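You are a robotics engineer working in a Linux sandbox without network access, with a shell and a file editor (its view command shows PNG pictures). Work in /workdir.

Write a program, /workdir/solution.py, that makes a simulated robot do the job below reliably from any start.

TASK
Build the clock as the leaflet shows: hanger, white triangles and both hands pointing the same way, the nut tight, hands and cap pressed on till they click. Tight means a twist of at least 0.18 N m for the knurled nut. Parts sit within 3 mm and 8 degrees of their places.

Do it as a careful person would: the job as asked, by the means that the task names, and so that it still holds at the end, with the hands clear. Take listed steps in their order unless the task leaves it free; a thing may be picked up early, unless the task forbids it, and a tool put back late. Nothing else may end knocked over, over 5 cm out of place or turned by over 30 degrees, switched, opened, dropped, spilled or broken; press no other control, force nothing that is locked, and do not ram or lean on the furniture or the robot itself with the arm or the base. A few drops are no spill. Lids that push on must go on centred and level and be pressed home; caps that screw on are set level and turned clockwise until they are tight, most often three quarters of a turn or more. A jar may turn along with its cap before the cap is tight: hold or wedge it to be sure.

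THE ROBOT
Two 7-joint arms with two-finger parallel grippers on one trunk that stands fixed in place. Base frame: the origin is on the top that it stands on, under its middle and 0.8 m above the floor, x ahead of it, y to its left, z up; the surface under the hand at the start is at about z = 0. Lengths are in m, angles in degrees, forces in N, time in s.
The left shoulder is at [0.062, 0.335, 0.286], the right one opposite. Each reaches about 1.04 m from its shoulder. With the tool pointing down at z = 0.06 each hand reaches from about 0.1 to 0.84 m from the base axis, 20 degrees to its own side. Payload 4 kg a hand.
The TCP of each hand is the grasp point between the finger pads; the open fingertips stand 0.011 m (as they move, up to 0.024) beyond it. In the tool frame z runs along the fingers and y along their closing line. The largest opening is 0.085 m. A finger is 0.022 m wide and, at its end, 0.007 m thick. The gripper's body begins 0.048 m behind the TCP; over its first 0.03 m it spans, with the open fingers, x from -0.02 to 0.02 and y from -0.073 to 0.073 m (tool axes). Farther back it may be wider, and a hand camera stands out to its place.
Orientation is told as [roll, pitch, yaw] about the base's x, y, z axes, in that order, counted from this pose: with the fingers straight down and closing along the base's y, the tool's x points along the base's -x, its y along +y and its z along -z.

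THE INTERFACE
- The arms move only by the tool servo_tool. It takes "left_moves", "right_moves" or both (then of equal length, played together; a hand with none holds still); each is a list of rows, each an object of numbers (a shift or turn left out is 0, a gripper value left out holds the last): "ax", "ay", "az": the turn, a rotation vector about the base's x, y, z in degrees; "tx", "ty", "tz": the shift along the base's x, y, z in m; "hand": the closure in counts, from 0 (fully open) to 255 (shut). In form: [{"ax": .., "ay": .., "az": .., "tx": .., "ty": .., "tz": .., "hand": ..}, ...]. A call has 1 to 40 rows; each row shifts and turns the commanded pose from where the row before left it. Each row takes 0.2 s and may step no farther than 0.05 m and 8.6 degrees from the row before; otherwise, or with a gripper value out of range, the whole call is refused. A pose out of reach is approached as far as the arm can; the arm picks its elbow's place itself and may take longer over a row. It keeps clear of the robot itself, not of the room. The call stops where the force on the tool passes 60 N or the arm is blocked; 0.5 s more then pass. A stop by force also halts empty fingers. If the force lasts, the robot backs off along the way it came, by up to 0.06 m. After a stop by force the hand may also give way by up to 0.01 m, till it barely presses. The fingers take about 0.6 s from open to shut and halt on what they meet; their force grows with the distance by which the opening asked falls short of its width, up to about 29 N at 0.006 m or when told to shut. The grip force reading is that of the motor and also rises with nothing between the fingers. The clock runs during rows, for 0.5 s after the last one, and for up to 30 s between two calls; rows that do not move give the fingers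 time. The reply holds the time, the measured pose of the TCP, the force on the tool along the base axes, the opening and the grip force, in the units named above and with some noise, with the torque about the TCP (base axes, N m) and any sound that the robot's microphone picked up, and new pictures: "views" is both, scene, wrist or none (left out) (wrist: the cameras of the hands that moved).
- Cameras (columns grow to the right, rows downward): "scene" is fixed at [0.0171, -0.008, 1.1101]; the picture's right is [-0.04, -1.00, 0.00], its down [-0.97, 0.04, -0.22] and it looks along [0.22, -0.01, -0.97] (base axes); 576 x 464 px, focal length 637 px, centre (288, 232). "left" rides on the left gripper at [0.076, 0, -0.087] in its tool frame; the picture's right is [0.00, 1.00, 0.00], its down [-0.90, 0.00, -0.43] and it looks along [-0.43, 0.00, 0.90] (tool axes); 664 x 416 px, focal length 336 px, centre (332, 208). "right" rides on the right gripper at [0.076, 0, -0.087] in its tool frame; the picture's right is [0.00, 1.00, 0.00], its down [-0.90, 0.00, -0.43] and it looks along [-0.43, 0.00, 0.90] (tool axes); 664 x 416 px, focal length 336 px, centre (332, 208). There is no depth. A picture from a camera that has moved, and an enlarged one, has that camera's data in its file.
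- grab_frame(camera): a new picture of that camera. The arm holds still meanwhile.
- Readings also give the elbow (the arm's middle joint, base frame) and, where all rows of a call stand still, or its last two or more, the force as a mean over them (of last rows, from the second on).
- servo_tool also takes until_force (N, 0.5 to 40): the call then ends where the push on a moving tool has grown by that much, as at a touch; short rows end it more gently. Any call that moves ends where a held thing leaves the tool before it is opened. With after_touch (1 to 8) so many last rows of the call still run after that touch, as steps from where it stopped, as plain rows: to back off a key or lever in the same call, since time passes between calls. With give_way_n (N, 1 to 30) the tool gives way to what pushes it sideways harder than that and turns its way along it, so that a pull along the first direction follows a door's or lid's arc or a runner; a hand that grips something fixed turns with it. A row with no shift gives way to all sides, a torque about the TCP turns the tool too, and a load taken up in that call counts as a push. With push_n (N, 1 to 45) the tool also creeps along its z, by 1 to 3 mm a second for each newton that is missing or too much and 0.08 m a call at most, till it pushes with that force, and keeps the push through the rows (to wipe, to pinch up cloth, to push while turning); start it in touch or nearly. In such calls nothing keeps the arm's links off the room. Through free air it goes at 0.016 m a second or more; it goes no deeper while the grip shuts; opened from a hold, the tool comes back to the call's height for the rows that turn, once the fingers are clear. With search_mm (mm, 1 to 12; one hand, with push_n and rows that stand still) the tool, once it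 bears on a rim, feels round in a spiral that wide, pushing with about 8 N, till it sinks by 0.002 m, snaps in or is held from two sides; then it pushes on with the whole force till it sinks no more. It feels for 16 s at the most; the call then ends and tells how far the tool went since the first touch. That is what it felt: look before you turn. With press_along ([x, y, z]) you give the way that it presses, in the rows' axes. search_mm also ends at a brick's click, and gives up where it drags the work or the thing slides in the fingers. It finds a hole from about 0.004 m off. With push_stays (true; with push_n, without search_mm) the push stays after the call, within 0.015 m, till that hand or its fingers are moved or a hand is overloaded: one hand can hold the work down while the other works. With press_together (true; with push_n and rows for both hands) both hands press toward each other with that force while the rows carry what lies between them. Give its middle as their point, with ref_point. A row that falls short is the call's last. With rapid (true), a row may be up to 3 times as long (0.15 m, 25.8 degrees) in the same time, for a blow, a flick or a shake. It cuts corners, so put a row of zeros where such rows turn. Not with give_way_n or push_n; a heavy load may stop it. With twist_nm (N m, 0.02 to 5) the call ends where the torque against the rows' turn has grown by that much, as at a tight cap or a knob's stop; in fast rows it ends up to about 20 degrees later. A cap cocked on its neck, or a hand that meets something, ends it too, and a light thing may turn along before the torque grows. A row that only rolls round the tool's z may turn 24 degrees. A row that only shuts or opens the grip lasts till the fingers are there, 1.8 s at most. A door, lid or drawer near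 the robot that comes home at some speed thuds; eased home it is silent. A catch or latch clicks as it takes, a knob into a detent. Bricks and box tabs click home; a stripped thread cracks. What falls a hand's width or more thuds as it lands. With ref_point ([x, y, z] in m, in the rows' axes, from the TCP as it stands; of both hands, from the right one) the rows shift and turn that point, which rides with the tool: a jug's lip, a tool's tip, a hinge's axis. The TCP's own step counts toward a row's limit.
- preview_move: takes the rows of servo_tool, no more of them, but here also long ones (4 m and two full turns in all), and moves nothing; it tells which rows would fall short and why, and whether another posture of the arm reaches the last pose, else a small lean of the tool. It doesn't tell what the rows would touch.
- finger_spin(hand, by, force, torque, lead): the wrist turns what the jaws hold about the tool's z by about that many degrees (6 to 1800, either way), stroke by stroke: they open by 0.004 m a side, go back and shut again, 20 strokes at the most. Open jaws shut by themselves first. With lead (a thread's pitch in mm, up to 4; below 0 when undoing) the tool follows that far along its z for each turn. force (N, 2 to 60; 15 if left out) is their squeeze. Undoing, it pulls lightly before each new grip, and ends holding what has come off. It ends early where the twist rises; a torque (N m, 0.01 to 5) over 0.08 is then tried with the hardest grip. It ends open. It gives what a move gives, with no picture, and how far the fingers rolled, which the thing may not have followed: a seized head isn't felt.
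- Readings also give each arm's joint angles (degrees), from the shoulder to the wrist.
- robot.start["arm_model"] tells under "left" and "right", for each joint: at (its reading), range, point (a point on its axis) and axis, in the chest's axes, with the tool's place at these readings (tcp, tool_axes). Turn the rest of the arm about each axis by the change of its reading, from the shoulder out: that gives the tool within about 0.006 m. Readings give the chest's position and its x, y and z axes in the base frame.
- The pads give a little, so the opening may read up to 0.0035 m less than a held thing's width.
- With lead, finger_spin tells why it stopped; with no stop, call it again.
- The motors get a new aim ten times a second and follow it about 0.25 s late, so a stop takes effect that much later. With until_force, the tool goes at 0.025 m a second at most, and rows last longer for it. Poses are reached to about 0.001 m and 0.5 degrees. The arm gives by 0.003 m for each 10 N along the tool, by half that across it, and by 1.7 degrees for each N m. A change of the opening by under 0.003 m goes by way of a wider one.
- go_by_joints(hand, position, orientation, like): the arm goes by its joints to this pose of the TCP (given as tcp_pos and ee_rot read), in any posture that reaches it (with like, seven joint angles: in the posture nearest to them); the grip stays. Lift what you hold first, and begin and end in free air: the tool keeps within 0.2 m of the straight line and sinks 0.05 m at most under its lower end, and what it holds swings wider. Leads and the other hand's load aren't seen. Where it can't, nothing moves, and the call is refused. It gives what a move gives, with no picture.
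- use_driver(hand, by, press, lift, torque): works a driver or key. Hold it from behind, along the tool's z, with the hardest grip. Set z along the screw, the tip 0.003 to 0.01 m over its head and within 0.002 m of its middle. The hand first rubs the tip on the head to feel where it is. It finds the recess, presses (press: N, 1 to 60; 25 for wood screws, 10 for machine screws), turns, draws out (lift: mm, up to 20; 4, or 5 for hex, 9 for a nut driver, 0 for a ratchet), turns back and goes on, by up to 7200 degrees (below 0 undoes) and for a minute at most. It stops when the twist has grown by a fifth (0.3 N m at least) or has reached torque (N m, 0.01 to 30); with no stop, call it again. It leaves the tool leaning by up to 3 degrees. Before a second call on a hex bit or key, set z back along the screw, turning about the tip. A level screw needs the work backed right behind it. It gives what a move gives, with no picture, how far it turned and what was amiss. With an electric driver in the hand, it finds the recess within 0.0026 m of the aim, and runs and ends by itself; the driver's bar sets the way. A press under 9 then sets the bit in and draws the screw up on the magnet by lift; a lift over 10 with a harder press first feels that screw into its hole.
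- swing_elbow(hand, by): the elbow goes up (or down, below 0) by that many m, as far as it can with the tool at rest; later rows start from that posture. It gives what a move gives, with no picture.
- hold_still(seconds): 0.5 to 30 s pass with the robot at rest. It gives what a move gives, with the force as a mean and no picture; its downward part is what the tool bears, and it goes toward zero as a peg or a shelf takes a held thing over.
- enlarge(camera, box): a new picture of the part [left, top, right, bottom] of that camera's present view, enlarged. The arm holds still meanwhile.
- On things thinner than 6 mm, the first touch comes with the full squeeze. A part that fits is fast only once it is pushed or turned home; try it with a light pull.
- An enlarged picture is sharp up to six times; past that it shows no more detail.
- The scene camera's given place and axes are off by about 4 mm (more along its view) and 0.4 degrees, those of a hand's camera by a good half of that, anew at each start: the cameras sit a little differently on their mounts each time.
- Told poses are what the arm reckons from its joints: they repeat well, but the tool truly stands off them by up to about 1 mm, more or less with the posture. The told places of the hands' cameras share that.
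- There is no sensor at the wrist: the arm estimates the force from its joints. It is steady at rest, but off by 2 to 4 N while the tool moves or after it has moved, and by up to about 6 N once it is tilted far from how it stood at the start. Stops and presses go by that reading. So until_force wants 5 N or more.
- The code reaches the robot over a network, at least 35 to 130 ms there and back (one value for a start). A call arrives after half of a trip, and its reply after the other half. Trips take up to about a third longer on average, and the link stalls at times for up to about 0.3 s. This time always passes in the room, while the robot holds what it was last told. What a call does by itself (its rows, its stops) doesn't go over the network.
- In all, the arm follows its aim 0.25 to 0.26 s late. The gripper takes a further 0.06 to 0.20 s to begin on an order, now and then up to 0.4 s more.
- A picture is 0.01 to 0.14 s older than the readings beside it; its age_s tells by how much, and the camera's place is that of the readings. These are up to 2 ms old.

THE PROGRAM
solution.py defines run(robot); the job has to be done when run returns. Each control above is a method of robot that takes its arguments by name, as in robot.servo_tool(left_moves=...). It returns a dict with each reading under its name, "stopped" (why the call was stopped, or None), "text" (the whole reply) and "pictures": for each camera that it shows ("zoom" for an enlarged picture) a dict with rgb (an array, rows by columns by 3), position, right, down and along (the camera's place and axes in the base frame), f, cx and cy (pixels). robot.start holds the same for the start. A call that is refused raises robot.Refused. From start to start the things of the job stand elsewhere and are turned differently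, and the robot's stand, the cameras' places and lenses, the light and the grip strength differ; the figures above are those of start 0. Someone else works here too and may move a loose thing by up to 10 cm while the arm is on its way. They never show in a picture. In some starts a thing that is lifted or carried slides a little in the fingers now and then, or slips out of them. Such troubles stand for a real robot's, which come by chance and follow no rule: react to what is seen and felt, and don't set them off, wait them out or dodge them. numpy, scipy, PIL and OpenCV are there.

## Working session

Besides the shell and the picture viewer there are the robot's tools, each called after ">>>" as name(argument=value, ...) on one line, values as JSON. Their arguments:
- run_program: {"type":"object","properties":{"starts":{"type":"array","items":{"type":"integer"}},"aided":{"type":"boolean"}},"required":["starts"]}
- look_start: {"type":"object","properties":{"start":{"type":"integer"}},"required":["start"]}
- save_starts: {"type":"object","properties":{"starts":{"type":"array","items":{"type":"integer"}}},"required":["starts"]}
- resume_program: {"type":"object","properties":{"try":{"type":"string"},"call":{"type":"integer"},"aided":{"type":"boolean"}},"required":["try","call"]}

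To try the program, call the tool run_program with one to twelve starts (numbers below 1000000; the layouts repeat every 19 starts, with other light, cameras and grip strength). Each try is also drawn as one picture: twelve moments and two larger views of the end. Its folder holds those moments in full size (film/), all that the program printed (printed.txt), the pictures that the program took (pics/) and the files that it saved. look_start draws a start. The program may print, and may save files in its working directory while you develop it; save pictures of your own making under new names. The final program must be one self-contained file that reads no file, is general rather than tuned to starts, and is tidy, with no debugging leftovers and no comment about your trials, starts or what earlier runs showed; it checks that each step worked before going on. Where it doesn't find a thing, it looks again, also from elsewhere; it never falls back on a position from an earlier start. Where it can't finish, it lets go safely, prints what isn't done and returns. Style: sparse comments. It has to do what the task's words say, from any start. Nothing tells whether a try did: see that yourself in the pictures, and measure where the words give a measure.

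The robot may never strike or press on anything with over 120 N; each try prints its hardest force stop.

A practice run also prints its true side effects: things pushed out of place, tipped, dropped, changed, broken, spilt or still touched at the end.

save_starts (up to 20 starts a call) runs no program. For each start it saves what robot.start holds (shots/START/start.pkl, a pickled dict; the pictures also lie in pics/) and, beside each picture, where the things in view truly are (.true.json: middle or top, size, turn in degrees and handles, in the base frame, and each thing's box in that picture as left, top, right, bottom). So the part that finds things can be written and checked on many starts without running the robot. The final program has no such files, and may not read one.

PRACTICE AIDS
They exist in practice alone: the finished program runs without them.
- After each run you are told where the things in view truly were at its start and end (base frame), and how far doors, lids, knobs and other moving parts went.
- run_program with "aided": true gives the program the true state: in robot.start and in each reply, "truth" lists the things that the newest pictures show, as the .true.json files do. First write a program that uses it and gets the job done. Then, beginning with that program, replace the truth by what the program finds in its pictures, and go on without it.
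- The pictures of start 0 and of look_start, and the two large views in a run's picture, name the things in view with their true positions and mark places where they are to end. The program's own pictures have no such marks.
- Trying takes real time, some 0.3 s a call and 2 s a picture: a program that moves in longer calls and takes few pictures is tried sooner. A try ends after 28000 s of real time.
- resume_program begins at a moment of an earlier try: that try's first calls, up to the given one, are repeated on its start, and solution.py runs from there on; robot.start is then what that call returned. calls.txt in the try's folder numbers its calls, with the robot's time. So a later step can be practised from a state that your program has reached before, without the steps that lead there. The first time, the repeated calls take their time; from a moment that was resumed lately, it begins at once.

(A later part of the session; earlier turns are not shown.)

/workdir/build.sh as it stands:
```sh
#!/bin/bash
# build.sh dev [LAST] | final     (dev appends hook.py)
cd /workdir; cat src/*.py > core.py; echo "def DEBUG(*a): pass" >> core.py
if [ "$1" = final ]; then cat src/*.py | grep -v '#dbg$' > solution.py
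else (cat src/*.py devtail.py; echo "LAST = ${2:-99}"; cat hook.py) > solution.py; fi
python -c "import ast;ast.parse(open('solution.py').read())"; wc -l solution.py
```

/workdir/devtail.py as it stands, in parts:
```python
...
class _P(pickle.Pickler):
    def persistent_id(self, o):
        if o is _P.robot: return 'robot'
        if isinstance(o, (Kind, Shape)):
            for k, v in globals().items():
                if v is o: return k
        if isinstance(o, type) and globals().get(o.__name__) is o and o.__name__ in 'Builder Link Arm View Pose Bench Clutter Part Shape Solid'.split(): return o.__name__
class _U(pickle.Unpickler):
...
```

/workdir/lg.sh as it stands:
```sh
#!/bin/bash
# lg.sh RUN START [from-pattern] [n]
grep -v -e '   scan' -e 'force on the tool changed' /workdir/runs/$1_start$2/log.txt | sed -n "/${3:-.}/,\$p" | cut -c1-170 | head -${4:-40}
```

```bash
cd /workdir; cat src/e_hands.py
```

```text
# ---------------------------------------------------------------- moving about, looking and handling

class Slipped(Failed):
    """The part is no longer between the fingers."""


SURE = .68


def along_sight(view, hand, pose, middle, before, may_slide):
    """One camera hardly tells how far off a held part is. It is taken to lie as deep in the fingers as before,
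    unless the picture shows it shifted the way it would slide, or at a quite different size."""
    seen = pose(middle)
    ray = unit(seen - view.camera.p)
    down = unit(hand.R @ (-hand.R[2] * (1, 0, 1)))
    across = down - ray * (down @ ray)
    shift = (seen - before) @ unit(across)
    if may_slide and shift > .0008 and norm(across) > .3:
        before = before + down * shift / norm(across)
    change = (before - seen) @ hand.axis
    return Pose(pose.p + ray * change / (ray @ hand.axis), pose.R) if abs(change) < .005 else pose


class Hands:
    def __init__(self, robot):
        self.link = Link(robot)
        self.arms = [Arm(self.link, name) for name in ('left', 'right')]
        self.bench = None
        self.shunned = []

    def other(self, arm):
        return self.arms[arm is self.arms[0]]

    # moving

    def is_clear(self, arm, pose, solids):
        points = pose(np.r_[gripper(round(arm.gap, 2))[0][::3], arm.load])
        if self.bench is None:
            return points[:, 2].min() > .29
        return (points[:, 2].min() > .088 and distance(solids, points).min() > .014
                and self.bench.clutter.distance(points).min() > .02)

    def route(self, arm, goal, q):
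        """The way the joints would take by turning evenly, raised or pushed out where something stands in it."""
        start, solids = Pose(arm.aim, arm.aim_R), self.bench.things() if self.bench else []
        n = max(2, math.ceil(np.abs(q - arm.q).max() / 7), math.ceil(norm(goal.p - start.p) / .025))
        shares = np.linspace(0, 1, n + 1)
        path = [Pose(*arm.forward(arm.q + t * (q - arm.q))[:2]) for t in shares]
        misses = [np.r_[want.p - got.p, turn_between(got.R, want.R)] for want, got in ((start, path[0]), (goal, path[-1]))]
        fixes = [(1 - t) * misses[0] + t * misses[1] for t in shares]
        path = [Pose(pose.p + fix[:3], turn(fix[3:]) @ pose.R) for pose, fix in zip(path, fixes)]
        detours = [way * k * .015 for way in (Z, X) for k in range(17)]
        lifts = np.array([next((d for d in detours if self.is_clear(arm, Pose(pose.p + d, pose.R), solids)), 0 * Z)
                          for pose in path])
        lifts = ndimage.uniform_filter1d(ndimage.maximum_filter1d(lifts, 5, 0), 3, 0)
        return [Pose(pose.p + lift, pose.R) for pose, lift in zip(path, lifts)] + [goal]

    def travel(self, arm, p, R):
        q = effort(arm, p, R)[1]
        if q is None:
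            return False
        path = self.route(arm, Pose(p, R), q)
        if arm.can_follow(path) and arm.follow(path):
            arm.trim()
            return True
        self.check_grip(arm)
        if not arm.line(at_height(arm.aim, max(arm.aim[2], .24))):
            arm.line(vec(.33, arm.aim[1] / 2, max(arm.aim[2], .24)))
        above = at_height(p, max(p[2], .24))
        q = effort(arm, above, R)[1]
        arrived = q is not None and arm.swing(above, R, q) and arm.can_go(p) and arm.line(p)
        self.check_grip(arm)
        return arrived

    def perch(self, arm, p, yaws, lean=0):
        """Brings the hand to a place, turned whichever of the given ways is easiest."""
        turns = sorted((tool(yaw, lean) for yaw in yaws), key=lambda R: effort(arm, p, R)[0])
        return any(self.travel(arm, p, R) for R in turns[:3])

    def park(self, arm):
        if not arm.parked:
            arm.parked = self.perch(arm, vec(.19, .55 * arm.side, .34), arm.side * vec(150, 90, 30))

    def use(self, arm):
        self.park(self.other(arm))
        return arm

    def nearest_arm(self, p):
        return max(self.arms, key=lambda arm: arm.side * p[1] - .08 * arm.parked)

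    def check_grip(self, arm):
        if len(arm.load) and arm.gap < arm.least_gap:
            raise Slipped

    # looking

    def look(self, arm, at=None, span=.06, under_face=False):
        view = arm.look(at, span)
        if arm.ground is None and at is None:
            arm.ground = view.table_tint
        for link in finger_links(round(arm.gap, 3)):
            view.hide(arm.pose(link))
        if under_face:
            view.hide(self.bench.face(np.concatenate([np.c_[oval(.073, .106), np.full(28, z)] for z in (0, .006)])))
        return view

    def recognise(self, view, kind, middle, radius, last=None):
        """Finds a part in an enlarged picture; one that lies flat is put at the height of what it lies on."""
        fit = identify(view, kind, middle, radius, last)
        pose = fit.pose
        if kind.two_sided and pose.tilt > 90:
            pose = pose @ Pose(kind.height * Z, turn(X, 180))
        if not kind.length:
            pose = Pose(pose.p, align(Z, pose.axis))
        if fit.support < .4 or 10 < pose.tilt < (180 if kind.length else 170):
            centre = pose(kind.middle)
            return Fit(pose, fit.support * (centre[2] > -.008), fit.gain)
        R = pose.upright().R if pose.tilt < 90 else turn(X, 180)
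        centre = pose(kind.middle)
        rests = [(solid, Pose(view.on_level(view.project(centre), z + kind.height / 2) - R @ kind.middle, R))
                 for z, solid in self.bench.levels()]
        rests = [rest for solid, rest in rests if self.bench.bears(solid, kind, rest)]
        if rests:
            rest = min(rests, key=lambda rest: abs(rest(kind.middle)[2] - centre[2]))
            flat = refine([view], kind.shape, rest, (3, 3, .1, 0, 0, 5 * bool(kind.length)))
            near = abs(rest(kind.middle)[2] - centre[2]) < .025 * norm(centre - view.camera.p) + .002
            if near or flat.support > .85 * fit.support:
                return flat
        return Fit(pose, .85 * fit.support, fit.gain)

    def scan(self, arm, kinds, on_face=False, alone=.5):
        """Takes a wide picture, and an enlarged one of each patch in it that might be a part not yet found."""
        bench, close_ups = self.bench, []
        view = self.look(arm, under_face=not on_face)
        for kind in sorted(kinds, key=lambda k: -k.size):
            extent = .4 * kind.length, 1.4 * (kind.length + kind.width + kind.height / 2)
            for p in blobs(view, kind.colours, kind.area, extent, .07 if on_face else .012, 0 if on_face else alone):
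                known = [s for part in bench.parts if part.trust > SURE for s in part.solids()]
                if not self.missing(kind) or not bench.could_lie_at(p) or distance(known + MAST, p[None])[0] < .005:
                    continue
                if on_face and norm((p - bench.frame.p)[:2]) > .11:
                    continue
                close = next((c for at, c in close_ups if norm(at - p) < .01), None)
                if close is None:
                    close = self.look(arm, p, .085, not on_face)
                    close_ups.append((p, close))
                fit = self.recognise(close, kind, p, .008 + .55 * kind.length)
                print(f'   scan {kind.name} {p.round(3)} s{fit.support:.2f} g{fit.gain:.0f} t{fit.pose.tilt:.0f}')  #dbg
                part = Part(kind, fit.pose, fit.support, first_view=close)
                if fit.support > .6 and fit.gain > 12 and bench.could_rest(part):
                    self.note(part)
        return view

    def note(self, part):
        """Enters a part in the list, which keeps of each kind only as many as the kit has, the likeliest ones."""
        kept = [p for p in self.bench.parts if p is not part and (p.placed or norm(p.middle - part.middle) > .008)]
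        same = sorted((p for p in kept + [part] if p.kind is part.kind), key=lambda p: -p.trust)
        self.bench.parts = [p for p in kept + [part] if p not in same[LOOSE.get(part.kind, 1):]]

    def missing(self, kind, trust=SURE):
        return sum(part.kind is kind and part.trust > trust for part in self.bench.parts) < LOOSE.get(kind, 1)

    def search(self, kind, around):
        """Looks for a part that is not where it was, first close by and then all over the bench."""
        near = at_height(np.clip(around, (.2, -.4, 0), (self.bench.frame.p[0] + .1, .4, 1)), .27)
        stands = [(near, yaw, False) for yaw in (0, 180)] + [(at_height(self.bench.frame.p, .25), 180, True)]
        stands += [(vec(x, y, .32), yaw, False) for y in sorted((-.3, -.1, .1, .3), key=lambda y: abs(y - around[1]))
                   for x, yaw in ((.19, 0), (.39, 180))]
        stands += [(self.bench.face(vec(x, y, .1)), yaw, False)
                   for x, y, yaw in ((-.1, 0, 0), (0, -.13, 90), (0, .13, -90), (.07, 0, 180))]
        for p, yaw, on_face in stands:
            arm = self.use(self.nearest_arm(p))
            arm.set_gap(.085)
            if self.perch(arm, p, (yaw, yaw + 25, yaw - 25), 8 * (yaw == 0)):
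                self.scan(arm, [kind], on_face, .2)
            if not self.missing(kind):
                break
        return not self.missing(kind, 0)

    def spot(self, arm, part):
        """A fresh look at a part from close by; False if it isn't there."""
        kind = part.kind
        view = self.look(arm, part.pose(kind.middle + kind.length / 3 * X), .045 + .8 * kind.length,
                         part.middle[2] < self.bench.face.p[2])
        fit = self.recognise(view, kind, part.middle, .016, part.pose)
        if fit.support > .45 and 10 < fit.pose.tilt < 170 and part.first_view:
            print(f'   alone {fit.pose.p.round(4)} s{fit.support:.2f} t{fit.pose.tilt:.0f}')  #dbg
            fit = triangulate(view, part.first_view, kind.shape, fit)
        print(f'   spot {kind.name} {fit.pose.p.round(4)} s{fit.support:.2f} t{fit.pose.tilt:.0f}')  #dbg
        DEBUG('spot', view, kind.shape, fit)  #dbg
        if fit.support > .5:
            part.pose, part.support, part.first_view = fit.pose, fit.support, part.first_view or view
            self.note(part)
        return fit.support > .5

    def in_hand(self, arm, kind, held, lifted=True):
        """Where the part now sits in the tool's axes."""
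        self.check_grip(arm)
        view = arm.look(arm.pose(held(kind.middle + kind.length / 3 * X)), .04 + .7 * kind.length)
        hand, pivot = arm.pose, Pose(held(kind.middle))
        rolls = range(-30, 31, 3) if kind in (HOUR, MINUTE) else (0,)
        swings = (10, 22, 36, 50, 64, 78) if kind.length or kind.thin else (10, 22, 36)
        rolled, swung = ([hand @ Pose(pivot.p, R) @ pivot.inverse() @ held for R in turns] for turns in (
            [turn(held.axis, b) for b in rolls],
            [turn(Y, side * a) @ turn(held.axis, b) for a in swings for side in (1, -1) for b in rolls[::2]]))
        starts = sweep(view, kind.shape, rolled, .006)[:1] + sweep(view, kind.shape, swung, .008)[:3]
        spin = 8 * bool(kind.length)
        steady = refine([view], kind.shape, starts[0][1], (4, .5, 1, 0, 0, spin), frame=hand.R)
        free = max((refine([view], kind.shape, pose, (4, .5, 5, .5, 10, spin), frame=hand.R) for _, pose in starts),
                   key=lambda fit: fit.gain)
        turned = angle(free.pose.axis, steady.pose.axis) > 3 and free.support > steady.support + .04
        askew = kind.length and angle(free.pose.axis, -hand.axis) > 20
        fit = free if turned or askew else steady
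        a, b, was = hand.inverse() @ steady.pose, hand.inverse() @ free.pose, held  #dbg
        if fit.support > .45:
            pose = fit.pose if askew else along_sight(view, hand, fit.pose, kind.middle, hand(pivot.p), lifted)
            if kind.bore:
                start = sweep(view, kind.bore, [pose], .002, .0002)[0][1]
                hole = refine([view], kind.bore, start, (1, 1, .1, 0, 0, 0), (.5, .4, .3), hand.R)
                pose = hole.pose if hole.support > .5 else pose
            held = hand.inverse() @ pose
        print(f'   hand {kind.name} was {(was.p*1e3).round(1)} now {(held.p*1e3).round(1)} steady z{a.p[2]*1e3:.1f} s{steady.support:.2f} free z{b.p[2]*1e3:.1f} s{free.support:.2f} turn {angle(a.axis, b.axis):.1f}{"!" * bool(turned)} gap {arm.gap}')  #dbg
        DEBUG('hand', view, kind.shape, Fit(hand @ held, fit.support))  #dbg
        arm.load, arm.holding = held(kind.points), (kind, held)
        return held

    # handling

    def pick(self, part, goal=None):
        """Takes a part up. Returns the grasp and the part's pose in the tool, or None if it must be tried anew."""
        kind, grasp = part.kind, None
        for _ in range(4):
            before, grasp = grasp, plan_grasp(self.bench, self.arms, part, goal, self.shunned, present=grasp)
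            if grasp is None:
                return self.make_room(part)
            arm = self.use(grasp.arm)
            print(f'  grasp {kind.name} {arm.name} cost {grasp.cost:.1f} direct {grasp.direct} slant {angle(-grasp.pose.axis, Z):.0f} yaw {grasp.pose.yaw:.0f} open {grasp.opening} p {grasp.pose.p.round(4)}')  #dbg
            if before and before.arm is arm and norm(turn_between(before.pose.R, grasp.pose.R)) < 25:
                break
            arm.set_gap(grasp.opening)
            if not self.travel(arm, grasp.hover, grasp.pose.R):
                return self.shun(grasp)
            if not self.spot(arm, part):
                return self.miss(part, grasp)
        else:
            return None
        if grasp.opening != before.opening:
            arm.set_gap(grasp.opening)
        if not (arm.line(grasp.hover, grasp.pose.R) and arm.can_go(grasp.pose.p) and arm.line(grasp.back(.035))):
            arm.line(grasp.hover)
            return self.shun(grasp)
        planned = part.pose
        if not self.spot(arm, part) or norm(part.pose.p - planned.p) > .005 or angle(part.pose.axis, planned.axis) > 12:
            arm.line(grasp.hover)
            return None
        grasp.pose = part.pose @ planned.inverse() @ grasp.pose
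        way = grasp.pose.axis
        arm.trim()
        creep({arm: grasp.pose}, way, [.012])
        scraping = kind.thin and (grasp.pose(tip_length(kind.width) * Z) - part.pose.p)[2] > 0
        if arm.touch_down(grasp.back(-.005 * scraping) - arm.aim, 6, .0115 if scraping else .009):
            if (grasp.pose.p - arm.p) @ way > .003:
                arm.line(grasp.hover)
                return self.shun(grasp)
            print(f'   touched {(grasp.pose.p - arm.p) @ way:.4f} F {arm.force}')  #dbg
            if not scraping:
                arm.shift(-way * .0015)
        arm.set_gap(kind.width - kind.squeeze)
        held = arm.pose.inverse() @ part.pose
        axis = unit(held.axis * (1, 0, 1))
        R = align(held.axis, axis) @ held.R
        held = Pose(held(kind.middle) * (1, 0, 1) - R @ kind.middle, R)
        arm.load, arm.holding, arm.least_gap = held(kind.points), (kind, held), kind.width - .7 * kind.squeeze
        print(f'   gripped gap {arm.gap} force {arm.reading("grasp_force")} at {(arm.p - grasp.pose.p).round(4)}')  #dbg
        if not arm.least_gap < arm.gap < kind.width + .003:
            self.let_go(arm, grasp.opening, grasp.hover)
            return None
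        self.bench.parts.remove(part)
        held = self.in_hand(arm, kind, held, lifted=False)
        if self.bench.on_shaft(part.middle):
            arm.shift((SHAFT_TOP + .01 - part.pose.p[2]) * Z, step=.004)
        else:
            arm.line(grasp.back(.012), step=.006) and arm.line(grasp.hover, step=.03)
        return grasp, self.in_hand(arm, kind, held)

    def shun(self, grasp):
        print('  shun')  #dbg
        self.shunned.append(grasp)

    def miss(self, part, grasp):
        self.shun(grasp)
        self.bench.parts.remove(part)
        self.search(part.kind, part.middle)

    def make_room(self, part):
        """No grip is free: moves the nearest loose neighbour away, or lets the shunned grips be tried again."""
        near = [p for p in self.bench.parts if p is not part and not p.placed and p.kind in LOOSE
                and distance(p.solids(), part.middle[None])[0] < .05
                and plan_grasp(self.bench, self.arms, p, shunned=self.shunned)]
        if near:
            self.move_aside(min(near, key=lambda p: distance(p.solids(), part.middle[None])[0]))
        elif self.shunned:
            self.shunned = []
        else:
            raise Failed(f'the {part.kind.name} lies where no hand can take it')

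    def let_go(self, arm, gap, back_to):
        arm.load = arm.load[:0]
        arm.set_gap(gap)
        arm.line(arm.aim + .012 * unit(back_to - arm.aim), step=.006)
        arm.line(back_to)

    def set_down(self, arm, kind, held):
        tried = []
        while len(tried) < 5 and (pose := plan_set_down(self.bench, arm, kind, held, tried)):
            tried.append(pose.p)
            if not (self.travel(arm, pose.p + .1 * Z, pose.R) and arm.can_go(pose.p)):
                continue
            before, held = held, self.in_hand(arm, kind, held)
            if angle(before.axis, held.axis) > 5 and len(tried) < 3:
                continue
            sag = max(0, pose(before(kind.points))[:, 2].min() - pose(held(kind.points))[:, 2].min())
            arm.line(pose.p + (.006 + sag) * Z, step=.03)
            self.check_grip(arm)
            if arm.touch_down(-(.008 + sag) * Z, 5):
                arm.shift(.0013 * Z)
            self.note(Part(kind, arm.pose @ held))
            print(f'  set down {kind.name} {(arm.pose @ held).p.round(4)} tilt {(arm.pose @ held).tilt:.0f} short {(arm.p - pose.p)[2]:.4f}')  #dbg
            self.let_go(arm, kind.width + .012, arm.aim - .04 * pose.axis + .07 * Z)
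            return
        raise Failed(f'no free place for the {kind.name}')

    def recover(self, kind):
        """After a slip: looks for the part from where it fell."""
        arm = next(arm for arm in self.arms if len(arm.load))
        print(f'the {kind.name} slipped out of the {arm.name} hand')
        arm.load, fell = arm.load[:0], arm.p
        arm.sync()
        arm.line(at_height(arm.p, max(arm.p[2], .15)))
        self.search(kind, fell)

    def move_aside(self, part):
        try:
            if taken := self.pick(part):
                self.set_down(taken[0].arm, part.kind, taken[1])
        except Slipped:
            self.recover(part.kind)

    def fetch(self, kind, goal):
        """Gets a part into a hand, gripped along its axis; one that lies badly is first set down better."""
        for _ in range(20):
            if not self.bench.loose(kind) and not self.search(kind, goal.p):
                raise Failed(f'the {kind.name} is nowhere to be seen')
            part = min(self.bench.loose(kind), key=lambda p: norm(p.middle - goal.p) + (p.trust < SURE))
            if taken := self.pick(part, goal):
                grasp, held = taken
                if grasp.direct:
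                    return grasp.arm, held
                self.set_down(grasp.arm, kind, held)
        raise Failed(f'the {kind.name} could not be picked up')
```

```bash
cd /workdir; sed -n 1,330p src/f_job.py
```

```text
# ---------------------------------------------------------------- the job

SEATS = {HANGER: MOVEMENT_TOP, RUBBER: .055, STEEL: FACE_TOP, NUT: .074, HOUR: .0772, MINUTE: .088, CAP: .0985}
TIGHT_SPOTS = {STUD: FACE_TOP, HOUR: HOUR_SHAFT_TOP, MINUTE: SHAFT_TOP, CAP: SHAFT_TOP}
FLAT, CLICKING = (HANGER, RUBBER, STEEL), (HOUR, MINUTE, CAP)
NUT_TWIST, ENOUGH_TWIST, PRESS = .3, .21, 16
NUDGES = [(0, 0), (1, 0), (-1, 0), (0, 1), (0, -1), (1.8, 0), (-1.8, 0), (1, 1.3), (-1, -1.3), (-1, 1.3), (1, -1.3)]


class Builder(Hands):
    def __init__(self, robot):
        super().__init__(robot)
        self.shaft = {}
        self.target = MOVEMENT

    def steps(self):
        return [('finding the parts', self.survey),
                ('hanger', lambda: self.stack(HANGER)),
                ('rubber washer', lambda: self.stack(RUBBER)),
                ('clearing round the movement', self.clear_the_way),
                ('face', self.fit_face),
                ('steel washer', lambda: self.stack(STEEL)),
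                ('knurled nut', lambda: self.stack(NUT)),
                ('tightening the nut', self.tighten),
                *((f'stud {i + 1}', lambda hole=hole: self.plug(hole)) for i, hole in enumerate(STUD_HOLES)),
                ('hour hand', lambda: self.stack(HOUR)),
                ('minute hand', lambda: self.stack(MINUTE)),
                ('cap', lambda: self.stack(CAP)),
                ('last check', self.inspect)]

    # getting to know the bench

    def survey(self):
        self.link.move_together({arm: (at_height(arm.p, max(arm.p[2], .36)), arm.R) for arm in self.arms})
        for arm in self.arms:
            self.use(arm)
            self.bench = self.bench or Bench(self.find_movement(arm))
            self.calibrate(arm, self.bench.frame)
            if arm is self.arms[0]:
                self.bench = Bench(self.shaft[arm])
            for x, yaw, lean in ((.17, 0, 8), (.39, 180, 0)):
                if self.perch(arm, vec(x, .19 * arm.side, .335), [yaw], lean):
                    self.bench.clutter.carve(self.scan(arm, LOOSE), self.bench.board)
        for part in self.bench.parts: print('  part', part.kind.name, part.pose.p.round(4), round(part.pose.tilt), round(part.support, 2))  #dbg

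    def find_movement(self, arm):
        for x, y, yaw in ((.37, 0, 180), (.37, .15, 180), (.37, -.12, 180), (.27, .1, 0), (.3, -.1, 0)):
            if not self.perch(arm, vec(x, y, .335), [yaw]):
                continue
            view = self.look(arm)
            for p in sorted(blobs(view, ['dark'], (1200, 5500), (.04, .1), MOVEMENT_TOP), key=lambda p: abs(p[1])):
                close = self.look(arm, p, .11)
                spins = [Pose(p, turn(Z, a)) for a in range(0, 360, 6)]
                fit = refine([close], MOVEMENT, sweep(close, MOVEMENT, spins, .02, .001)[0][1], (9, 9, 9, .3, .3, 5))
                print(f'   movement {p.round(3)} {fit.pose.p.round(3)} s{fit.support:.2f}')  #dbg
                if fit.support > .55 and fit.gain > 25:
                    return Pose(at_height(fit.pose.p, 0), fit.pose.upright().R)
        raise Failed('the movement is nowhere to be seen')

    def calibrate(self, arm, frame):
        """Learns how the camera sits on the hand, from views of the movement from opposite sides and from above."""
        top = frame @ Pose(MOVEMENT_TOP * Z)
        views, poses = [], []
        for turned in (0, 25, -25):
            for back, yaw in ((.07, 180), (0, 180), (0, 0)):
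                R = frame.R @ tool(yaw + turned)
                p = top.p + .105 * Z - back * R[:, 0]
                if self.travel(arm, p, R):
                    self.link.call('hold_still', seconds=1)
                    at_rest = arm.pose
                    view = self.look(arm, top(vec(.008, 0, .012)), .078)
                    arm.brackets.append(at_rest.inverse() @ view.told)
                    fit = refine([view], MOVEMENT, sweep(view, MOVEMENT, [top], .014)[0][1], (12, 12, 12, .3, .3, 5))
                    if fit.support > .5:
                        views.append(view)
                        poses.append(fit.pose)
            if len(views) >= 3:
                arm.mount, top = calibrate(views, MOVEMENT, poses)
                self.shaft[arm] = Pose(at_height(top.p, 0), top.R)
                print('  mount', (arm.mount * [1e3, 1e3, 1e3, 1, 1, 1]).round(2), top.p.round(4), round(top.yaw, 2), [(b.p * 1e3).round(1) for b in arm.brackets])  #dbg
                return
        raise Failed(f'the {arm.name} camera cannot make out the movement')

    def clear_the_way(self):
        """Moves the loose parts that the face would put out of reach."""
        home = self.bench.seat(FACE_BOTTOM)
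        for _ in range(12):
            covered = next((part for part in self.bench.parts if not part.placed and part.kind in LOOSE
                            and not self.stays_in_reach(part, home)), None)
            if covered is None:
                return
            self.move_aside(covered)

    def stays_in_reach(self, part, face):
        beside = block(face, 0, 0, .072, .105, -1, 1, True).distance(part.middle[None])[0]
        if not .012 < beside < .06:
            return beside > .012
        now, later = (plan_grasp(self.bench, self.arms, part, face=pose) for pose in (self.bench.face, face))
        return now is None or later is not None and later.cost < now.cost + 2

    # putting parts in their places

    def stack(self, kind):
        """Puts a part over the shaft."""
        def sight(arm):
            top = self.shaft[arm] @ Pose(MOVEMENT_TOP * Z)
            view = self.look(arm, top.p + (.025 if self.target is MOVEMENT else .04) * Z,
                             .075 if self.target is MOVEMENT else .04)
            start = sweep(view, self.target, [top], .008, .0003)[0][1]
            fit = refine([view], self.target, start, (3, 3, .1, 0, 0, 2 * (self.target is MOVEMENT)), (.6, .4, .25, .2))
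            print(f'   shaft {((fit.pose.p - top.p) * 1e3).round(2)} yaw {fit.pose.yaw:.2f} s{fit.support:.2f}')  #dbg
            DEBUG('shaft', view, self.target, fit)  #dbg
            if fit.support > .45:
                self.move_shaft(arm, fit.pose)
            return self.shaft[arm] @ Pose(SEATS[kind] * Z)

        self.install(kind, self.bench.seat(SEATS[kind]), sight)
        if kind in (HOUR, MINUTE):
            self.target = shaft_above(SEATS[kind] + kind.height, hub=True)

    def move_shaft(self, arm, top):
        """The movement has play in its cradle and the board can slide, so the newest sight of the shaft holds."""
        change = Pose(at_height(top.p, 0), top.R) @ self.shaft[arm].inverse()
        self.shaft = {a: change @ pose for a, pose in self.shaft.items()}
        self.bench.frame = Pose(change(self.bench.frame.p), self.bench.frame.R)

    def plug(self, hole):
        def sight(arm):
            guess = self.bench.face @ Pose(hole)
            return self.see_hole(arm, self.bench.face, hole) or guess

        self.install(STUD, self.bench.face @ Pose(hole), sight)

    def install(self, kind, goal, sight):
        for _ in range(7):
            try:
                arm, held = self.fetch(kind, goal)
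                spin = self.best_spin(arm, kind, held, goal)
                place = goal @ spin @ held.inverse()
                above = place.p + (SHAFT_TOP + .014 - goal.p[2]) * Z
                aside = place.R @ vec(-.05, .03 * bool(kind.length), 0)
                if not any(self.travel(arm, above + share * aside, place.R) for share in (1, .5)):
                    self.set_down(arm, kind, held)
                    continue
                goal = sight(arm)
                self.link.sounds.clear()
                if self.insert(arm, kind, held, goal @ spin) and self.confirm(arm, kind, goal):
                    return
            except Slipped:
                self.recover(kind)
        raise Failed(f'the {kind.name} would not go into its place')

    def best_spin(self, arm, kind, held, goal):
        """How a round part is best turned about its axis for putting it in."""
        solids, options = self.bench.things(), []
        for spin in range(0, 360, 360 if kind.length else 15):
            spin = Pose(0 * Z, turn(Z, spin))
            place = goal @ spin @ held.inverse()
            cost = sum(effort(arm, place.p + d, place.R)[0] for d in (0 * Z, .05 * Z - .05 * place.R[:, 0]))
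            cost += min(5, crowding(self.bench, solids, Pose(place.p + .005 * Z, place.R), kind.width + .008, goal.p))
            if kind is NUT:
                cost += abs(wrap(place.yaw - self.first_stroke(arm))) / 20
            options.append((cost, spin))
        return min(options, key=lambda o: o[0])[1]

    def insert(self, arm, kind, held, goal):
        """Lowers the held part and lets go; if it catches, tries again a little to one side.
        False if it had to be set down instead."""
        entry = TIGHT_SPOTS.get(kind, BUSH_TOP)
        for tries, nudge in enumerate(NUDGES):
            held = self.in_hand(arm, kind, held)
            place = goal @ held.inverse()
            tips = held.local(tip_length(kind.width) * Z)
            if angle(-place.axis, Z) > 16 or not kind.tips - .004 < tips[2] < kind.grip[1] + .001 or abs(tips[0]) > .012:
                break
            p = place.p + place.R @ vec(*nudge, 0) / 1000
            if not tries:
                self.line_up(arm, kind, Pose(p, place.R), goal)
            self.check_grip(arm)
            lowest = p[2] + max(0, -tips[2]) * (kind in (HANGER, STEEL))
            if creep({arm: Pose(p + (entry + .0015 - goal.p[2]) * Z, place.R)}):
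                off = arm.p - p  #dbg
                threaded = arm.stir_down(.005, .0008)
                print(f'   stir from {(off[:2] * 1e3).round(2)} to {(arm.p - p + goal.p - entry * Z)[2] * 1e3:.1f} F {arm.force} gap {arm.gap}')  #dbg
                if threaded and kind in (HOUR, MINUTE):
                    self.point(arm, kind, held, goal)
                if kind is not STUD:
                    way = arm.aim[2] - lowest
                    arm.touch_down(-(way + .002) * Z, expected=way - .0015)
            short = arm.p[2] - lowest
            print(f'   insert {nudge} short {short * 1e3:.1f} rise {(lowest - p[2]) * 1e3:.1f} off {((arm.p - p)[:2] * 1e3).round(2)} F {arm.force} gap {arm.gap} {self.link.sounds}')  #dbg
            down = short < (.004 if kind is STUD else .0025)
            if kind in CLICKING and (down or self.clicked(kind)):
                self.press_on(arm, kind, p[2])
            elif down and kind is NUT and angle(-place.axis, Z) < 3:
                self.spin_nut(arm, 360)
            hung = kind in FLAT and short + goal.p[2] < BUSH_TOP + .005 and tries >= (kind is not RUBBER) * 2
            if down or hung or self.clicked(kind) or arm.gap < arm.least_gap:
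                self.let_go(arm, kind.width + .009, at_height(arm.aim, .15))
                return True
            arm.line(at_height(arm.aim, p[2] + entry + .009 - goal.p[2]))
        hole = (arm.pose @ held).p
        if kind in FLAT and tries and hole[2] < SHAFT_TOP - .003:
            self.let_go(arm, kind.width + .009, at_height(arm.aim, .15))
            return True
        arm.line(at_height(arm.aim, max(arm.aim[2], place.p[2] + SHAFT_TOP + .014 - goal.p[2])))
        self.set_down(arm, kind, held)
        return False

    def line_up(self, arm, kind, place, goal):
        """Brings the part over its place; a stud goes in from outside if the minute hand is in its way."""
        blades = [s for part in self.bench.parts if part.placed and part.kind is MINUTE for s in part.solids()]
        aside = .016 * self.bench.frame.R[:, 0] * (distance(blades, at_height(goal.p, SEATS[MINUTE])[None])[0] < .007)
        arm.line(at_height(place.p + aside * (kind is STUD), arm.aim[2]), place.R)
        arm.trim()
        if kind is STUD and norm(aside):
            arm.line(at_height(arm.aim, place.p[2] + FACE_TOP + .003 - goal.p[2]), step=.01)
            arm.shift(-aside, step=.005)
        elif TIGHT_SPOTS.get(kind, BUSH_TOP) < SHAFT_TOP and kind is not STUD:
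            creep({arm: Pose(place.p + (SHAFT_TOP + .008 - goal.p[2]) * Z, place.R)}, steps=[0])

    def point(self, arm, kind, held, goal):
        """Turns a clock hand on the shaft to point the right way, while it still can: once clicked it is fixed."""
        for _ in range(3):
            held = self.in_hand(arm, kind, held, lifted=False)
            hand = arm.pose @ held
            error = wrap(goal.yaw - hand.yaw)
            print(f'   pointing off by {error:.1f}')  #dbg
            if abs(error) < 1.5:
                return
            arm.line(hand.p + turn(Z, error) @ (arm.aim - hand.p), turn(Z, error) @ arm.aim_R)

    def clicked(self, kind):
        return kind in CLICKING and any('snap' in sound or 'click' in sound for sound in self.link.sounds)

    def press_on(self, arm, kind, seat):
        """Presses until the part clicks. The push stays: a clock that is lifted and dropped throws its studs."""
        level = min(arm.p[2], seat)
        arm.trim()
        for depth in (.0015, .003, .0045):
            arm.line(at_height(arm.aim, level - depth), step=.001)
            print(f'   press {depth} at {(arm.p[2] - seat) * 1e3:.1f} F {arm.force} {self.link.sounds}')  #dbg
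            if self.clicked(kind):
                return

    def press_home(self, arm, kind, pose):
        """Presses with the fingertips on top of a part that is on the shaft, then eases off."""
        gap = .0075 * (kind is not CAP)
        arm.set_gap(gap)
        R = align(arm.aim_R[:, 2], -Z) @ arm.aim_R
        top = pose.p + (kind.height + tip_length(gap)) * Z
        if self.travel(arm, at_height(top, .16), R):
            creep({arm: Pose(top + .005 * Z, R)}, steps=(.012, .005, 0))
            free = arm.force[2]
            for depth in np.arange(.001, .0111, .002):
                arm.line(at_height(arm.aim, top[2] - depth), step=.001)
                print(f'   home {depth:.3f} at {(arm.p[2] - top[2]) * 1e3:.1f} F {arm.force} {self.link.sounds}')  #dbg
                if arm.force[2] - free > PRESS or kind is not CAP and self.clicked(kind):
                    break
            arm.shift((depth + .005) * Z, step=.001)
        arm.line(at_height(arm.aim, .15))
        arm.set_gap(kind.width + .015)

    def seated(self, arm, kind, goal):
        """Looks whether the part lies level and fully down in its place; if so, gives its pose."""
        view = self.look(arm, goal(kind.middle + kind.length / 3 * X), .05 + .7 * kind.length)
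        fits, spin, play = {}, 4 * bool(kind.length), .9 if kind.thin else .5
        turns = range(-40, 41, 2) if kind in (HOUR, MINUTE) else range(-2 * spin, 2 * spin + 1, 2)
        for lift in (0, .004, .008, .012, .02) + (-.0015, -.003) * (kind is NUT):
            poses = [Pose(goal.p + lift * Z, goal.R @ turn(Z, a)) for a in turns]
            fits[lift] = refine([view], kind.shape, sweep(view, kind.shape, poses, play / 1000, .0003)[0][1],
                                (play, play, .3, .3, .3, spin), (1, .8, .6, .4, .25, .25))
        lift = max(fits, key=lambda lift: fits[lift].support + .08 * (lift <= 0))
        fit = fits[lift]
        off, askew = goal.local(fit.pose.p), wrap(fit.pose.yaw - goal.yaw)
        print(f'  seated {kind.name} off {(off * 1e3).round(1)} yaw {askew:.1f} tilt {fit.pose.tilt:.1f}', np.round([f.support for f in fits.values()], 2))  #dbg
        DEBUG('seated', view, kind.shape, fit)  #dbg
        down = lift <= .004 * (kind in (STEEL, STUD))
        if down and fit.support > .4 and norm(off[:2]) < .003 and (kind is not HANGER or abs(askew) < 6):
            return fits[min(lift, 0)].pose

    def look_down_on(self, arm, kind, goal):
        """Sees whether a part is seated, if need be from a second side."""
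        above = at_height(goal(kind.middle + kind.length / 3 * X), max(goal.p[2] + .075, .145))
        arm.line(above + .012 * arm.aim_R[:, 0] * (1, 1, 0))
        if pose := self.seated(arm, kind, goal):
            return pose
        R = arm.aim_R
        if self.perch(arm, above + .01 * Z, heading(-R[:, 0]) + vec(90, -90)):
            pose = self.seated(arm, kind, goal)
            if not pose:
                self.travel(arm, above, R)
        return pose

    def tamp(self, arm, kind, goal):
        """Works a flat part that hangs on the bush down, with a fingertip on either side of the shaft."""
        arm.set_gap(.0115)
        R = align(arm.aim_R[:, 2], -Z) @ arm.aim_R
        over = at_height(goal.p, BUSH_TOP + kind.height + .003 + tip_length(.0115))
        way = BUSH_TOP + .003 - goal.p[2]
        if self.travel(arm, at_height(over, .16), R):
            for radius in (.0014, .0007, .002):
                creep({arm: Pose(over, R)}, steps=(.012, .006, .003, 0))
                arm.stir_down(.007, radius)
                arm.touch_down(at_height(arm.aim, over[2] - way - .001) - arm.aim, 8)
                print(f'   tamp {radius} short {(arm.p[2] - over[2] + way) * 1e3:.1f} F {arm.force}')  #dbg
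                if arm.p[2] < over[2] - way + .003:
                    break
        arm.line(at_height(arm.aim, .15))
        arm.set_gap(kind.width + .015)

    def confirm(self, arm, kind, goal):
        pose = self.look_down_on(arm, kind, goal)
        if not pose and kind in FLAT:
            self.tamp(arm, kind, goal)
            pose = self.look_down_on(arm, kind, goal)
        if self.clicked(kind):
            pose = pose or goal
        if pose and (kind is CAP or kind in CLICKING and not self.clicked(kind)):
            self.press_home(arm, kind, pose)
            if not self.clicked(kind):
                print(f'the {kind.name} is pressed home, but no click was heard')
            pose = self.look_down_on(arm, kind, goal) or (pose if self.clicked(kind) else None)
        if pose:
            self.note(Part(kind, pose, placed=True))
            return True
        view = self.look(arm, goal(kind.middle) + .008 * Z, .07 + kind.length)
        fit = self.recognise(view, kind, goal(kind.middle) + .008 * Z, .025)
        part = Part(kind, fit.pose, fit.support, first_view=view)
```

```bash
cd /workdir; sed -n 331,600p src/f_job.py
```

```text
        print(f'  lies at {fit.pose.p.round(4)} t{fit.pose.tilt:.0f} s{fit.support:.2f}')  #dbg
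        if fit.support > .5 and self.bench.could_rest(part):
            part.placed = kind is NUT and self.bench.on_shaft(part.middle) and part.pose.p[2] < BUSH_TOP
            self.note(part)
        return part.placed

    def inspect(self):
        """Puts back any stud that has jumped out of its hole, and tells if something points the wrong way."""
        bench = self.bench
        for _ in range(4):
            arm = self.use(min(self.arms, key=lambda arm: arm.parked))
            arm.set_gap(.085)
            self.see_face(arm)
            empty = STUD_HOLES
            for yaw in (180, 0, 90):
                if empty and self.perch(arm, at_height(bench.frame.p, .19), bench.frame.yaw + yaw + vec(35, -35)):
                    empty = [hole for hole in empty if not self.seated(arm, STUD, bench.face @ Pose(hole))]
            if not empty:
                break
            for hole in empty:
                bench.parts = [part for part in bench.parts if norm(part.pose.p - bench.face(hole)) > .01]
            for hole in empty:
                self.plug(hole)
        else:
            raise Failed('a stud will not stay in its hole')
        pointing = {part.kind.name: part.pose for part in bench.parts if part.kind.length} | {'face': bench.face}
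        for name, pose in pointing.items():
            if abs(error := wrap(pose.yaw - bench.frame.yaw)) > 8:
                raise Failed(f'the {name} points {error:.0f} degrees off')

    # the face

    def see_face(self, arm):
        """Finds the face from above, first near where it was and then farther off."""
        bench = self.bench
        for height, span, radius, spins in ((.24, .19, .015, range(-18, 19, 3)), (.36, .5, .13, range(0, 360, 6))):
            if not self.perch(arm, at_height(bench.face.p, height), bench.frame.yaw + vec(0, 180, 25, 155)):
                continue
            view = self.look(arm, bench.face.p, span)
            levels = [bench.face.p[2]] if radius < .1 else (FACE_BOTTOM, BOARD_TOP)
            fits = []
            for z in levels:
                poses = [Pose(at_height(bench.face.p, z), turn(Z, bench.face.yaw + a)) for a in spins]
                fits += [refine([view], FACE, pose, (5, 5, .2, .1, .1, 4), (3, 2, 1.5, 1, .6, .5))
                         for _, pose in sweep(view, FACE, poses, radius, .001 + radius / 80)[:3]]
            fit = max(fits, key=lambda f: f.gain)
            print(f'  face {fit.pose.p.round(4)} yaw {fit.pose.yaw:.2f} s{fit.support:.2f}')  #dbg
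            DEBUG('face', view, FACE, fit)  #dbg
            if fit.support > .6:
                bench.face = fit.pose.upright()
                return bench.face
        raise Failed('the face is nowhere to be seen')

    def clasp_pose(self, arm, face, out=0.0):
        """The half-open fingers as a V round one end of the face."""
        low = max(face.p[2] - .007, BOARD_TOP + .001) + tip_length(.04)
        return Pose(at_height(face(vec(0, arm.side * (.112 + out), 0)), low), face.R @ tool(-90 * arm.side))

    def see_hole(self, arm, face, hole):
        """The pose of one of the face's stud holes, or None if it isn't near where it should be."""
        guess, patch = face @ Pose(hole), face_patch(hole)
        view = self.look(arm, guess.p + .006 * Z, .055)
        near = refine([view], patch, sweep(view, patch, [guess], .008, .0004)[0][1], (2, 2, .1, 0, 0, .5))
        fit = refine([view], HOLE, near.pose, (1, 1, .1, 0, 0, 0), (.5, .4, .3, .2))
        print(f'   hole {arm.name} {((near.pose.p - guess.p) * 1e3).round(2)} s{near.support:.2f} {((fit.pose.p - near.pose.p) * 1e3).round(2)} s{fit.support:.2f}')  #dbg
        DEBUG('hole', view, patch, Fit(fit.pose, fit.support))  #dbg
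        return None if near.support < .45 else fit.pose if fit.support > .6 else near.pose

    def fit_face(self):
        bench = self.bench
        for _ in range(4):
            face = self.see_face(self.use(self.arms[0]))
            home = bench.seat(FACE_BOTTOM)
            if norm(face.p - home.p) < .003 and abs(wrap(face.yaw - home.yaw)) < 15:
                self.target = shaft_above(.075)
                return
            if self.clasp(face):
                self.carry_face(face)
        raise Failed('the face would not go onto the shaft')

    def clasp(self, face):
        for arm in self.arms:
            arm.set_gap(.04)
            wide = self.clasp_pose(arm, face, .009)
            if not self.travel(arm, at_height(wide.p, .14), wide.R):
                raise Failed('the face lies where the two hands cannot clasp it')
        ends = {arm: self.see_hole(arm, face, .088 * arm.side * Y) for arm in self.arms}
        if not all(ends.values()):
            return False
        own = {arm: Pose(face.p + (end.p - face(.088 * arm.side * Y)) * (1, 1, 0), face.R) for arm, end in ends.items()}
        creep({arm: self.clasp_pose(arm, own[arm], .009) for arm in own}, steps=(.022, 0))
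        before = {arm: arm.force for arm in own}
        for squeeze in (.003, .004, .005, .006):
            poses = {arm: self.clasp_pose(arm, own[arm], -squeeze) for arm in own}
            self.link.move_together({arm: (pose.p, pose.R) for arm, pose in poses.items()}, .003)
            force = np.mean([arm.side * (arm.force - before[arm]) @ face.R[:, 1] for arm in own])
            print(f'   squeeze {squeeze} {force:.1f}', [arm.force - before[arm] for arm in own])  #dbg
            if force > 8:
                break
        return True

    def carry_face(self, face):
        arms, grip_z = self.arms, np.mean([arm.p[2] for arm in self.arms]) - face.p[2]
        high = SHAFT_TOP + .009
        home = self.bench.seat(high)
        swing = wrap(home.yaw - face.yaw)
        stops = [Pose(face.p + .008 * Z, face.R), Pose(at_height(face.p, high), face.R)]
        stops += [Pose(stops[1].p + t * (home.p - stops[1].p), turn(Z, t * swing) @ face.R)
                  for t in np.linspace(0, 1, math.ceil(abs(swing) / 8) + 2)[1:]]
        for stop in stops:
            change, face = stop @ face.inverse(), stop
            self.link.move_together({arm: (change(arm.aim), change.R @ arm.aim_R) for arm in arms}, .02)
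        across, shifts = home.R[:, 1], {}
        for arm in arms:
            end = self.see_hole(arm, face, .088 * arm.side * Y) or face @ Pose(.088 * arm.side * Y)
            shifts[arm] = (self.shaft[arm].p + .088 * arm.side * across - end.p) * (1, 1, 0)
        common = np.mean([shift @ across for shift in shifts.values()])
        shifts = {arm: shift + across * (common - shift @ across) for arm, shift in shifts.items()}
        print('   shifts', [(s * 1e3).round(2) for s in shifts.values()])  #dbg
        self.lower_face({arm: arm.p + shifts[arm] for arm in arms}, across, grip_z)
        outward = {arm: arm.aim + .014 * arm.side * home.R[:, 1] for arm in arms}
        self.link.move_together({arm: (p, arm.aim_R) for arm, p in outward.items()}, .004)
        self.link.move_together({arm: (at_height(p, .16), arm.aim_R) for arm, p in outward.items()})
        self.bench.face = Pose(at_height(home.p, FACE_BOTTOM), home.R)

    def lower_face(self, places, across, grip_z):
        """places: where the hands must be, seen from above, for the face's hole to be over the shaft."""
        arms = self.arms
        for nudge in NUDGES:
            wanted = {arm: p + vec(*nudge, 0) / 1000 for arm, p in places.items()}
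            for z in ((SHAFT_TOP + .004, BUSH_TOP + .008) if nudge == NUDGES[0] else ()) + (BUSH_TOP + .005, BUSH_TOP + .0015):
                errors = {arm: wanted[arm] - arm.p for arm in arms}
                common = np.mean([e @ across for e in errors.values()])
                self.link.move_together({arm: (at_height(arm.aim + .85 * (e + across * (common - e @ across)), z + grip_z),
                                               arm.aim_R) for arm, e in errors.items()}, .01)
            for _ in range(2):
                self.link.move_together({arm: (at_height(arm.aim, FACE_BOTTOM - .002 + grip_z), arm.aim_R) for arm in arms},
                                        until_force=6)
                short = np.mean([arm.p[2] for arm in arms]) - grip_z - FACE_BOTTOM
                print(f'   lower {nudge} short {short * 1e3:.1f}', [((arm.p - wanted[arm])[:2] * 1e3).round(2) for arm in arms], [arm.force for arm in arms])  #dbg
                if short < .002:
                    return
                if abs(short + FACE_BOTTOM - BUSH_TOP) < .003:
                    break
            self.link.move_together({arm: (at_height(arm.aim, BUSH_TOP + .008 + grip_z), arm.aim_R) for arm in arms})

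    # the nut

    def first_stroke(self, arm):
        """The tool's yaw from which a stroke swings the camera round the side that faces away from the other arm."""
        return self.bench.frame.yaw + (100 if arm.side > 0 else 20)

    def spin_nut(self, arm, by, force=15, twist=NUT_TWIST):
        """Gives the twist at which the nut stalled, or 0 if it still turns."""
        reply = self.link.call('finger_spin', hand=arm.name, by=by, force=force, torque=twist, lead=1)
        print('   spin', re.findall(r'fingers rolled.*', reply['text'], re.S), arm.p, round(arm.pose.yaw), self.link.sounds[-2:])  #dbg
        arm.sync()
        why = reply['stopped'] or ''
        return twist if 'torque asked' in why else max(map(float, re.findall(r'(\d\.\d+) N m', why)), default=0)

    def brace_pose(self, arm, lean, out, bias=0.0):
        """The open fingers as a V round one end of the face, leaning away from the shaft.
        bias: by how much the V stands ahead of the face's proper turn, as the nut drags the face along."""
        face = Pose(self.bench.face.p, turn(Z, self.bench.frame.yaw + bias))
        R = face.R @ tool(-90 * arm.side, -lean)
        corner = face(vec(0, arm.side * (.0918 - .007 * math.tan(math.radians(lean)) + out), -.007))
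        return Pose(corner - R @ vec(-.011, 0, tip_length(.07)), R)

    def brace(self, arm, lean, bias):
        arm.set_gap(.07)
        wide = self.brace_pose(arm, lean, .014, bias)
        return (self.travel(arm, wide.p + .075 * Z, wide.R) and arm.line(wide.p)
                and arm.line(self.brace_pose(arm, lean, -.0015, bias).p, step=.002))

    def unbrace(self, arm):
        arm.shift(.012 * arm.side * self.bench.face.R[:, 1], step=.004)
        arm.shift(.075 * Z)

    def see_nut(self, arm, nut):
        """From straight above the shaft; the nut's height shows because the camera looks at a slant."""
        view = self.look(arm, nut.middle, .05)
        heights = [Pose(at_height(self.shaft[arm].p, z)) for z in np.arange(.064, .0791, .001)]
        fit = max((refine([view], NUT.shape, pose, (.5, .5, 2, .2, .2, 0))
                   for _, pose in sweep(view, NUT.shape, heights, .001, .0004)[:3]), key=lambda f: f.gain)
        print(f'   nut {fit.pose.p.round(4)} s{fit.support:.2f}')  #dbg
        DEBUG('nut', view, NUT.shape, fit)  #dbg
        if fit.support > .4:
            nut.pose = fit.pose

    def reach_nut(self, arm, nut):
        arm.set_gap(.036)
        R = tool(self.first_stroke(arm) - 180)
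        if not self.travel(arm, at_height(self.shaft[arm].p, .15), R):
            raise Failed('the nut is out of reach')
        self.see_nut(arm, nut)
        creep({arm: Pose(at_height(self.shaft[arm].p, nut.pose.p[2] + .002 + tip_length(NUT.width)), R)}, steps=(.012, .004, 0))

    def choose_holder(self):
        options = []
        for arm in self.arms:
            for lean in (33, 28, 23, 18, 13):
                pose = self.brace_pose(arm, lean, 0)
                options += [(strain + (33 - lean) / 12 - .5 * arm.parked, arm, lean)
                            for strain, _ in arm.postures(pose.p, pose.R)]
        if not options:
            raise Failed('no hand can hold the face')
        return min(options, key=lambda o: o[0])[1:]

    def screw_down(self, arm):
        """Turns the nut until it stalls and a second try with the hardest grip bears that out; gives the twist."""
        stalls = []
        for _ in range(7):
            if (twist := self.spin_nut(arm, 1800)) >= ENOUGH_TWIST:
                stalls.append(twist)
                if len(stalls) > 1 or self.spin_nut(arm, 40, 60, ENOUGH_TWIST):
                    break
        return max(stalls, default=0)

    def tighten(self):
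        """One hand keeps the face from turning along while the other spins the nut."""
        nut = next(part for part in self.bench.parts if part.kind is NUT)
        holder, lean = self.choose_holder()
        arm, bias = self.use(self.other(holder)), 2.5
        self.see_face(arm)
        print('  holder', holder.name, lean)  #dbg
        for allowed in (3, 5, 7, 8):
            self.reach_nut(arm, nut)
            arm.set_gap(NUT.width - NUT.squeeze)
            if not self.brace(holder, lean, bias):
                raise Failed('the face cannot be held')
            twist = self.screw_down(arm)
            self.unbrace(holder)
            arm.line(at_height(arm.aim, .15))
            self.see_nut(arm, nut)
            error = wrap(self.see_face(self.use(arm)).yaw - self.bench.frame.yaw)
            if twist and nut.pose.p[2] < FACE_TOP + .005 and abs(error) < allowed:
                print(f'the nut is tight at about {twist} N m')
                return
            bias = float(np.clip(bias - error, -2, 7))
        raise Failed('the nut would not go tight with the face pointing the right way')

    def stand_clear(self):
        """Puts down whatever is still held and takes both hands away."""
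        for arm in self.arms:
            arm.sync()
            if not arm.parked:
                arm.line(at_height(arm.p, max(arm.p[2], .16)))
        for arm in self.arms:
            if len(arm.load):
                with suppress(Failed):
                    self.set_down(arm, *arm.holding)
            self.park(arm)


def run(robot):
    builder = Builder(robot)
    steps = builder.steps()
    for done, (name, step) in enumerate(steps):
        try:
            step()
        except Exception as failure:
            print(f'{failure}; not done:', ', '.join(name for name, _ in steps[done:]))
            break
        print('done:', name)
    builder.stand_clear()
```

```bash
cd /workdir; sed -i "s/'Builder Link Arm View Pose Bench Clutter Part Shape Solid'/'Builder Link Arm View Pose Bench Clutter Part Shape Solid Grasp Fit'/" devtail.py; ./build.sh dev 99; ls runs | tail -14; for s in 117 ; do echo == $s; ./lg.sh 033 $s 'DONE steel' 70; done
```

```text
2114 solution.py
031_start128
032_start6
033_start114
033_start116
033_start117
033_start118
033_start120
033_start123
033_start127
033_start128
033_start129
033_start130
033_start131
033_start132
== 117
DONE steel washer 323.9 557 cpu 35
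Traceback (most recent call last):
  File "solution.py", line 2106, in run
    try: step()
         ~~~~^^
  File "solution.py", line 1500, in <lambda>
    ('knurled nut', lambda: self.stack(NUT)),
                            ~~~~~~~~~~^^^^^
  File "solution.py", line 1594, in stack
    self.install(kind, self.bench.seat(SEATS[kind]), sight)
    ~~~~~~~~~~~~^^^^^^^^^^^^^^^^^^^^^^^^^^^^^^^^^^^^^^^^^^^
  File "solution.py", line 1614, in install
    arm, held = self.fetch(kind, goal)
                ~~~~~~~~~~^^^^^^^^^^^^
  File "solution.py", line 1470, in fetch
    if taken := self.pick(part, goal):
                ~~~~~~~~~^^^^^^^^^^^^
  File "solution.py", line 1350, in pick
    return self.make_room(part)
           ~~~~~~~~~~~~~~^^^^^^
  File "solution.py", line 1420, in make_room
    raise Failed(f'the {part.kind.name} lies where no hand can take it')
<run_path>.Failed: the knurled nut lies where no hand can take it
```

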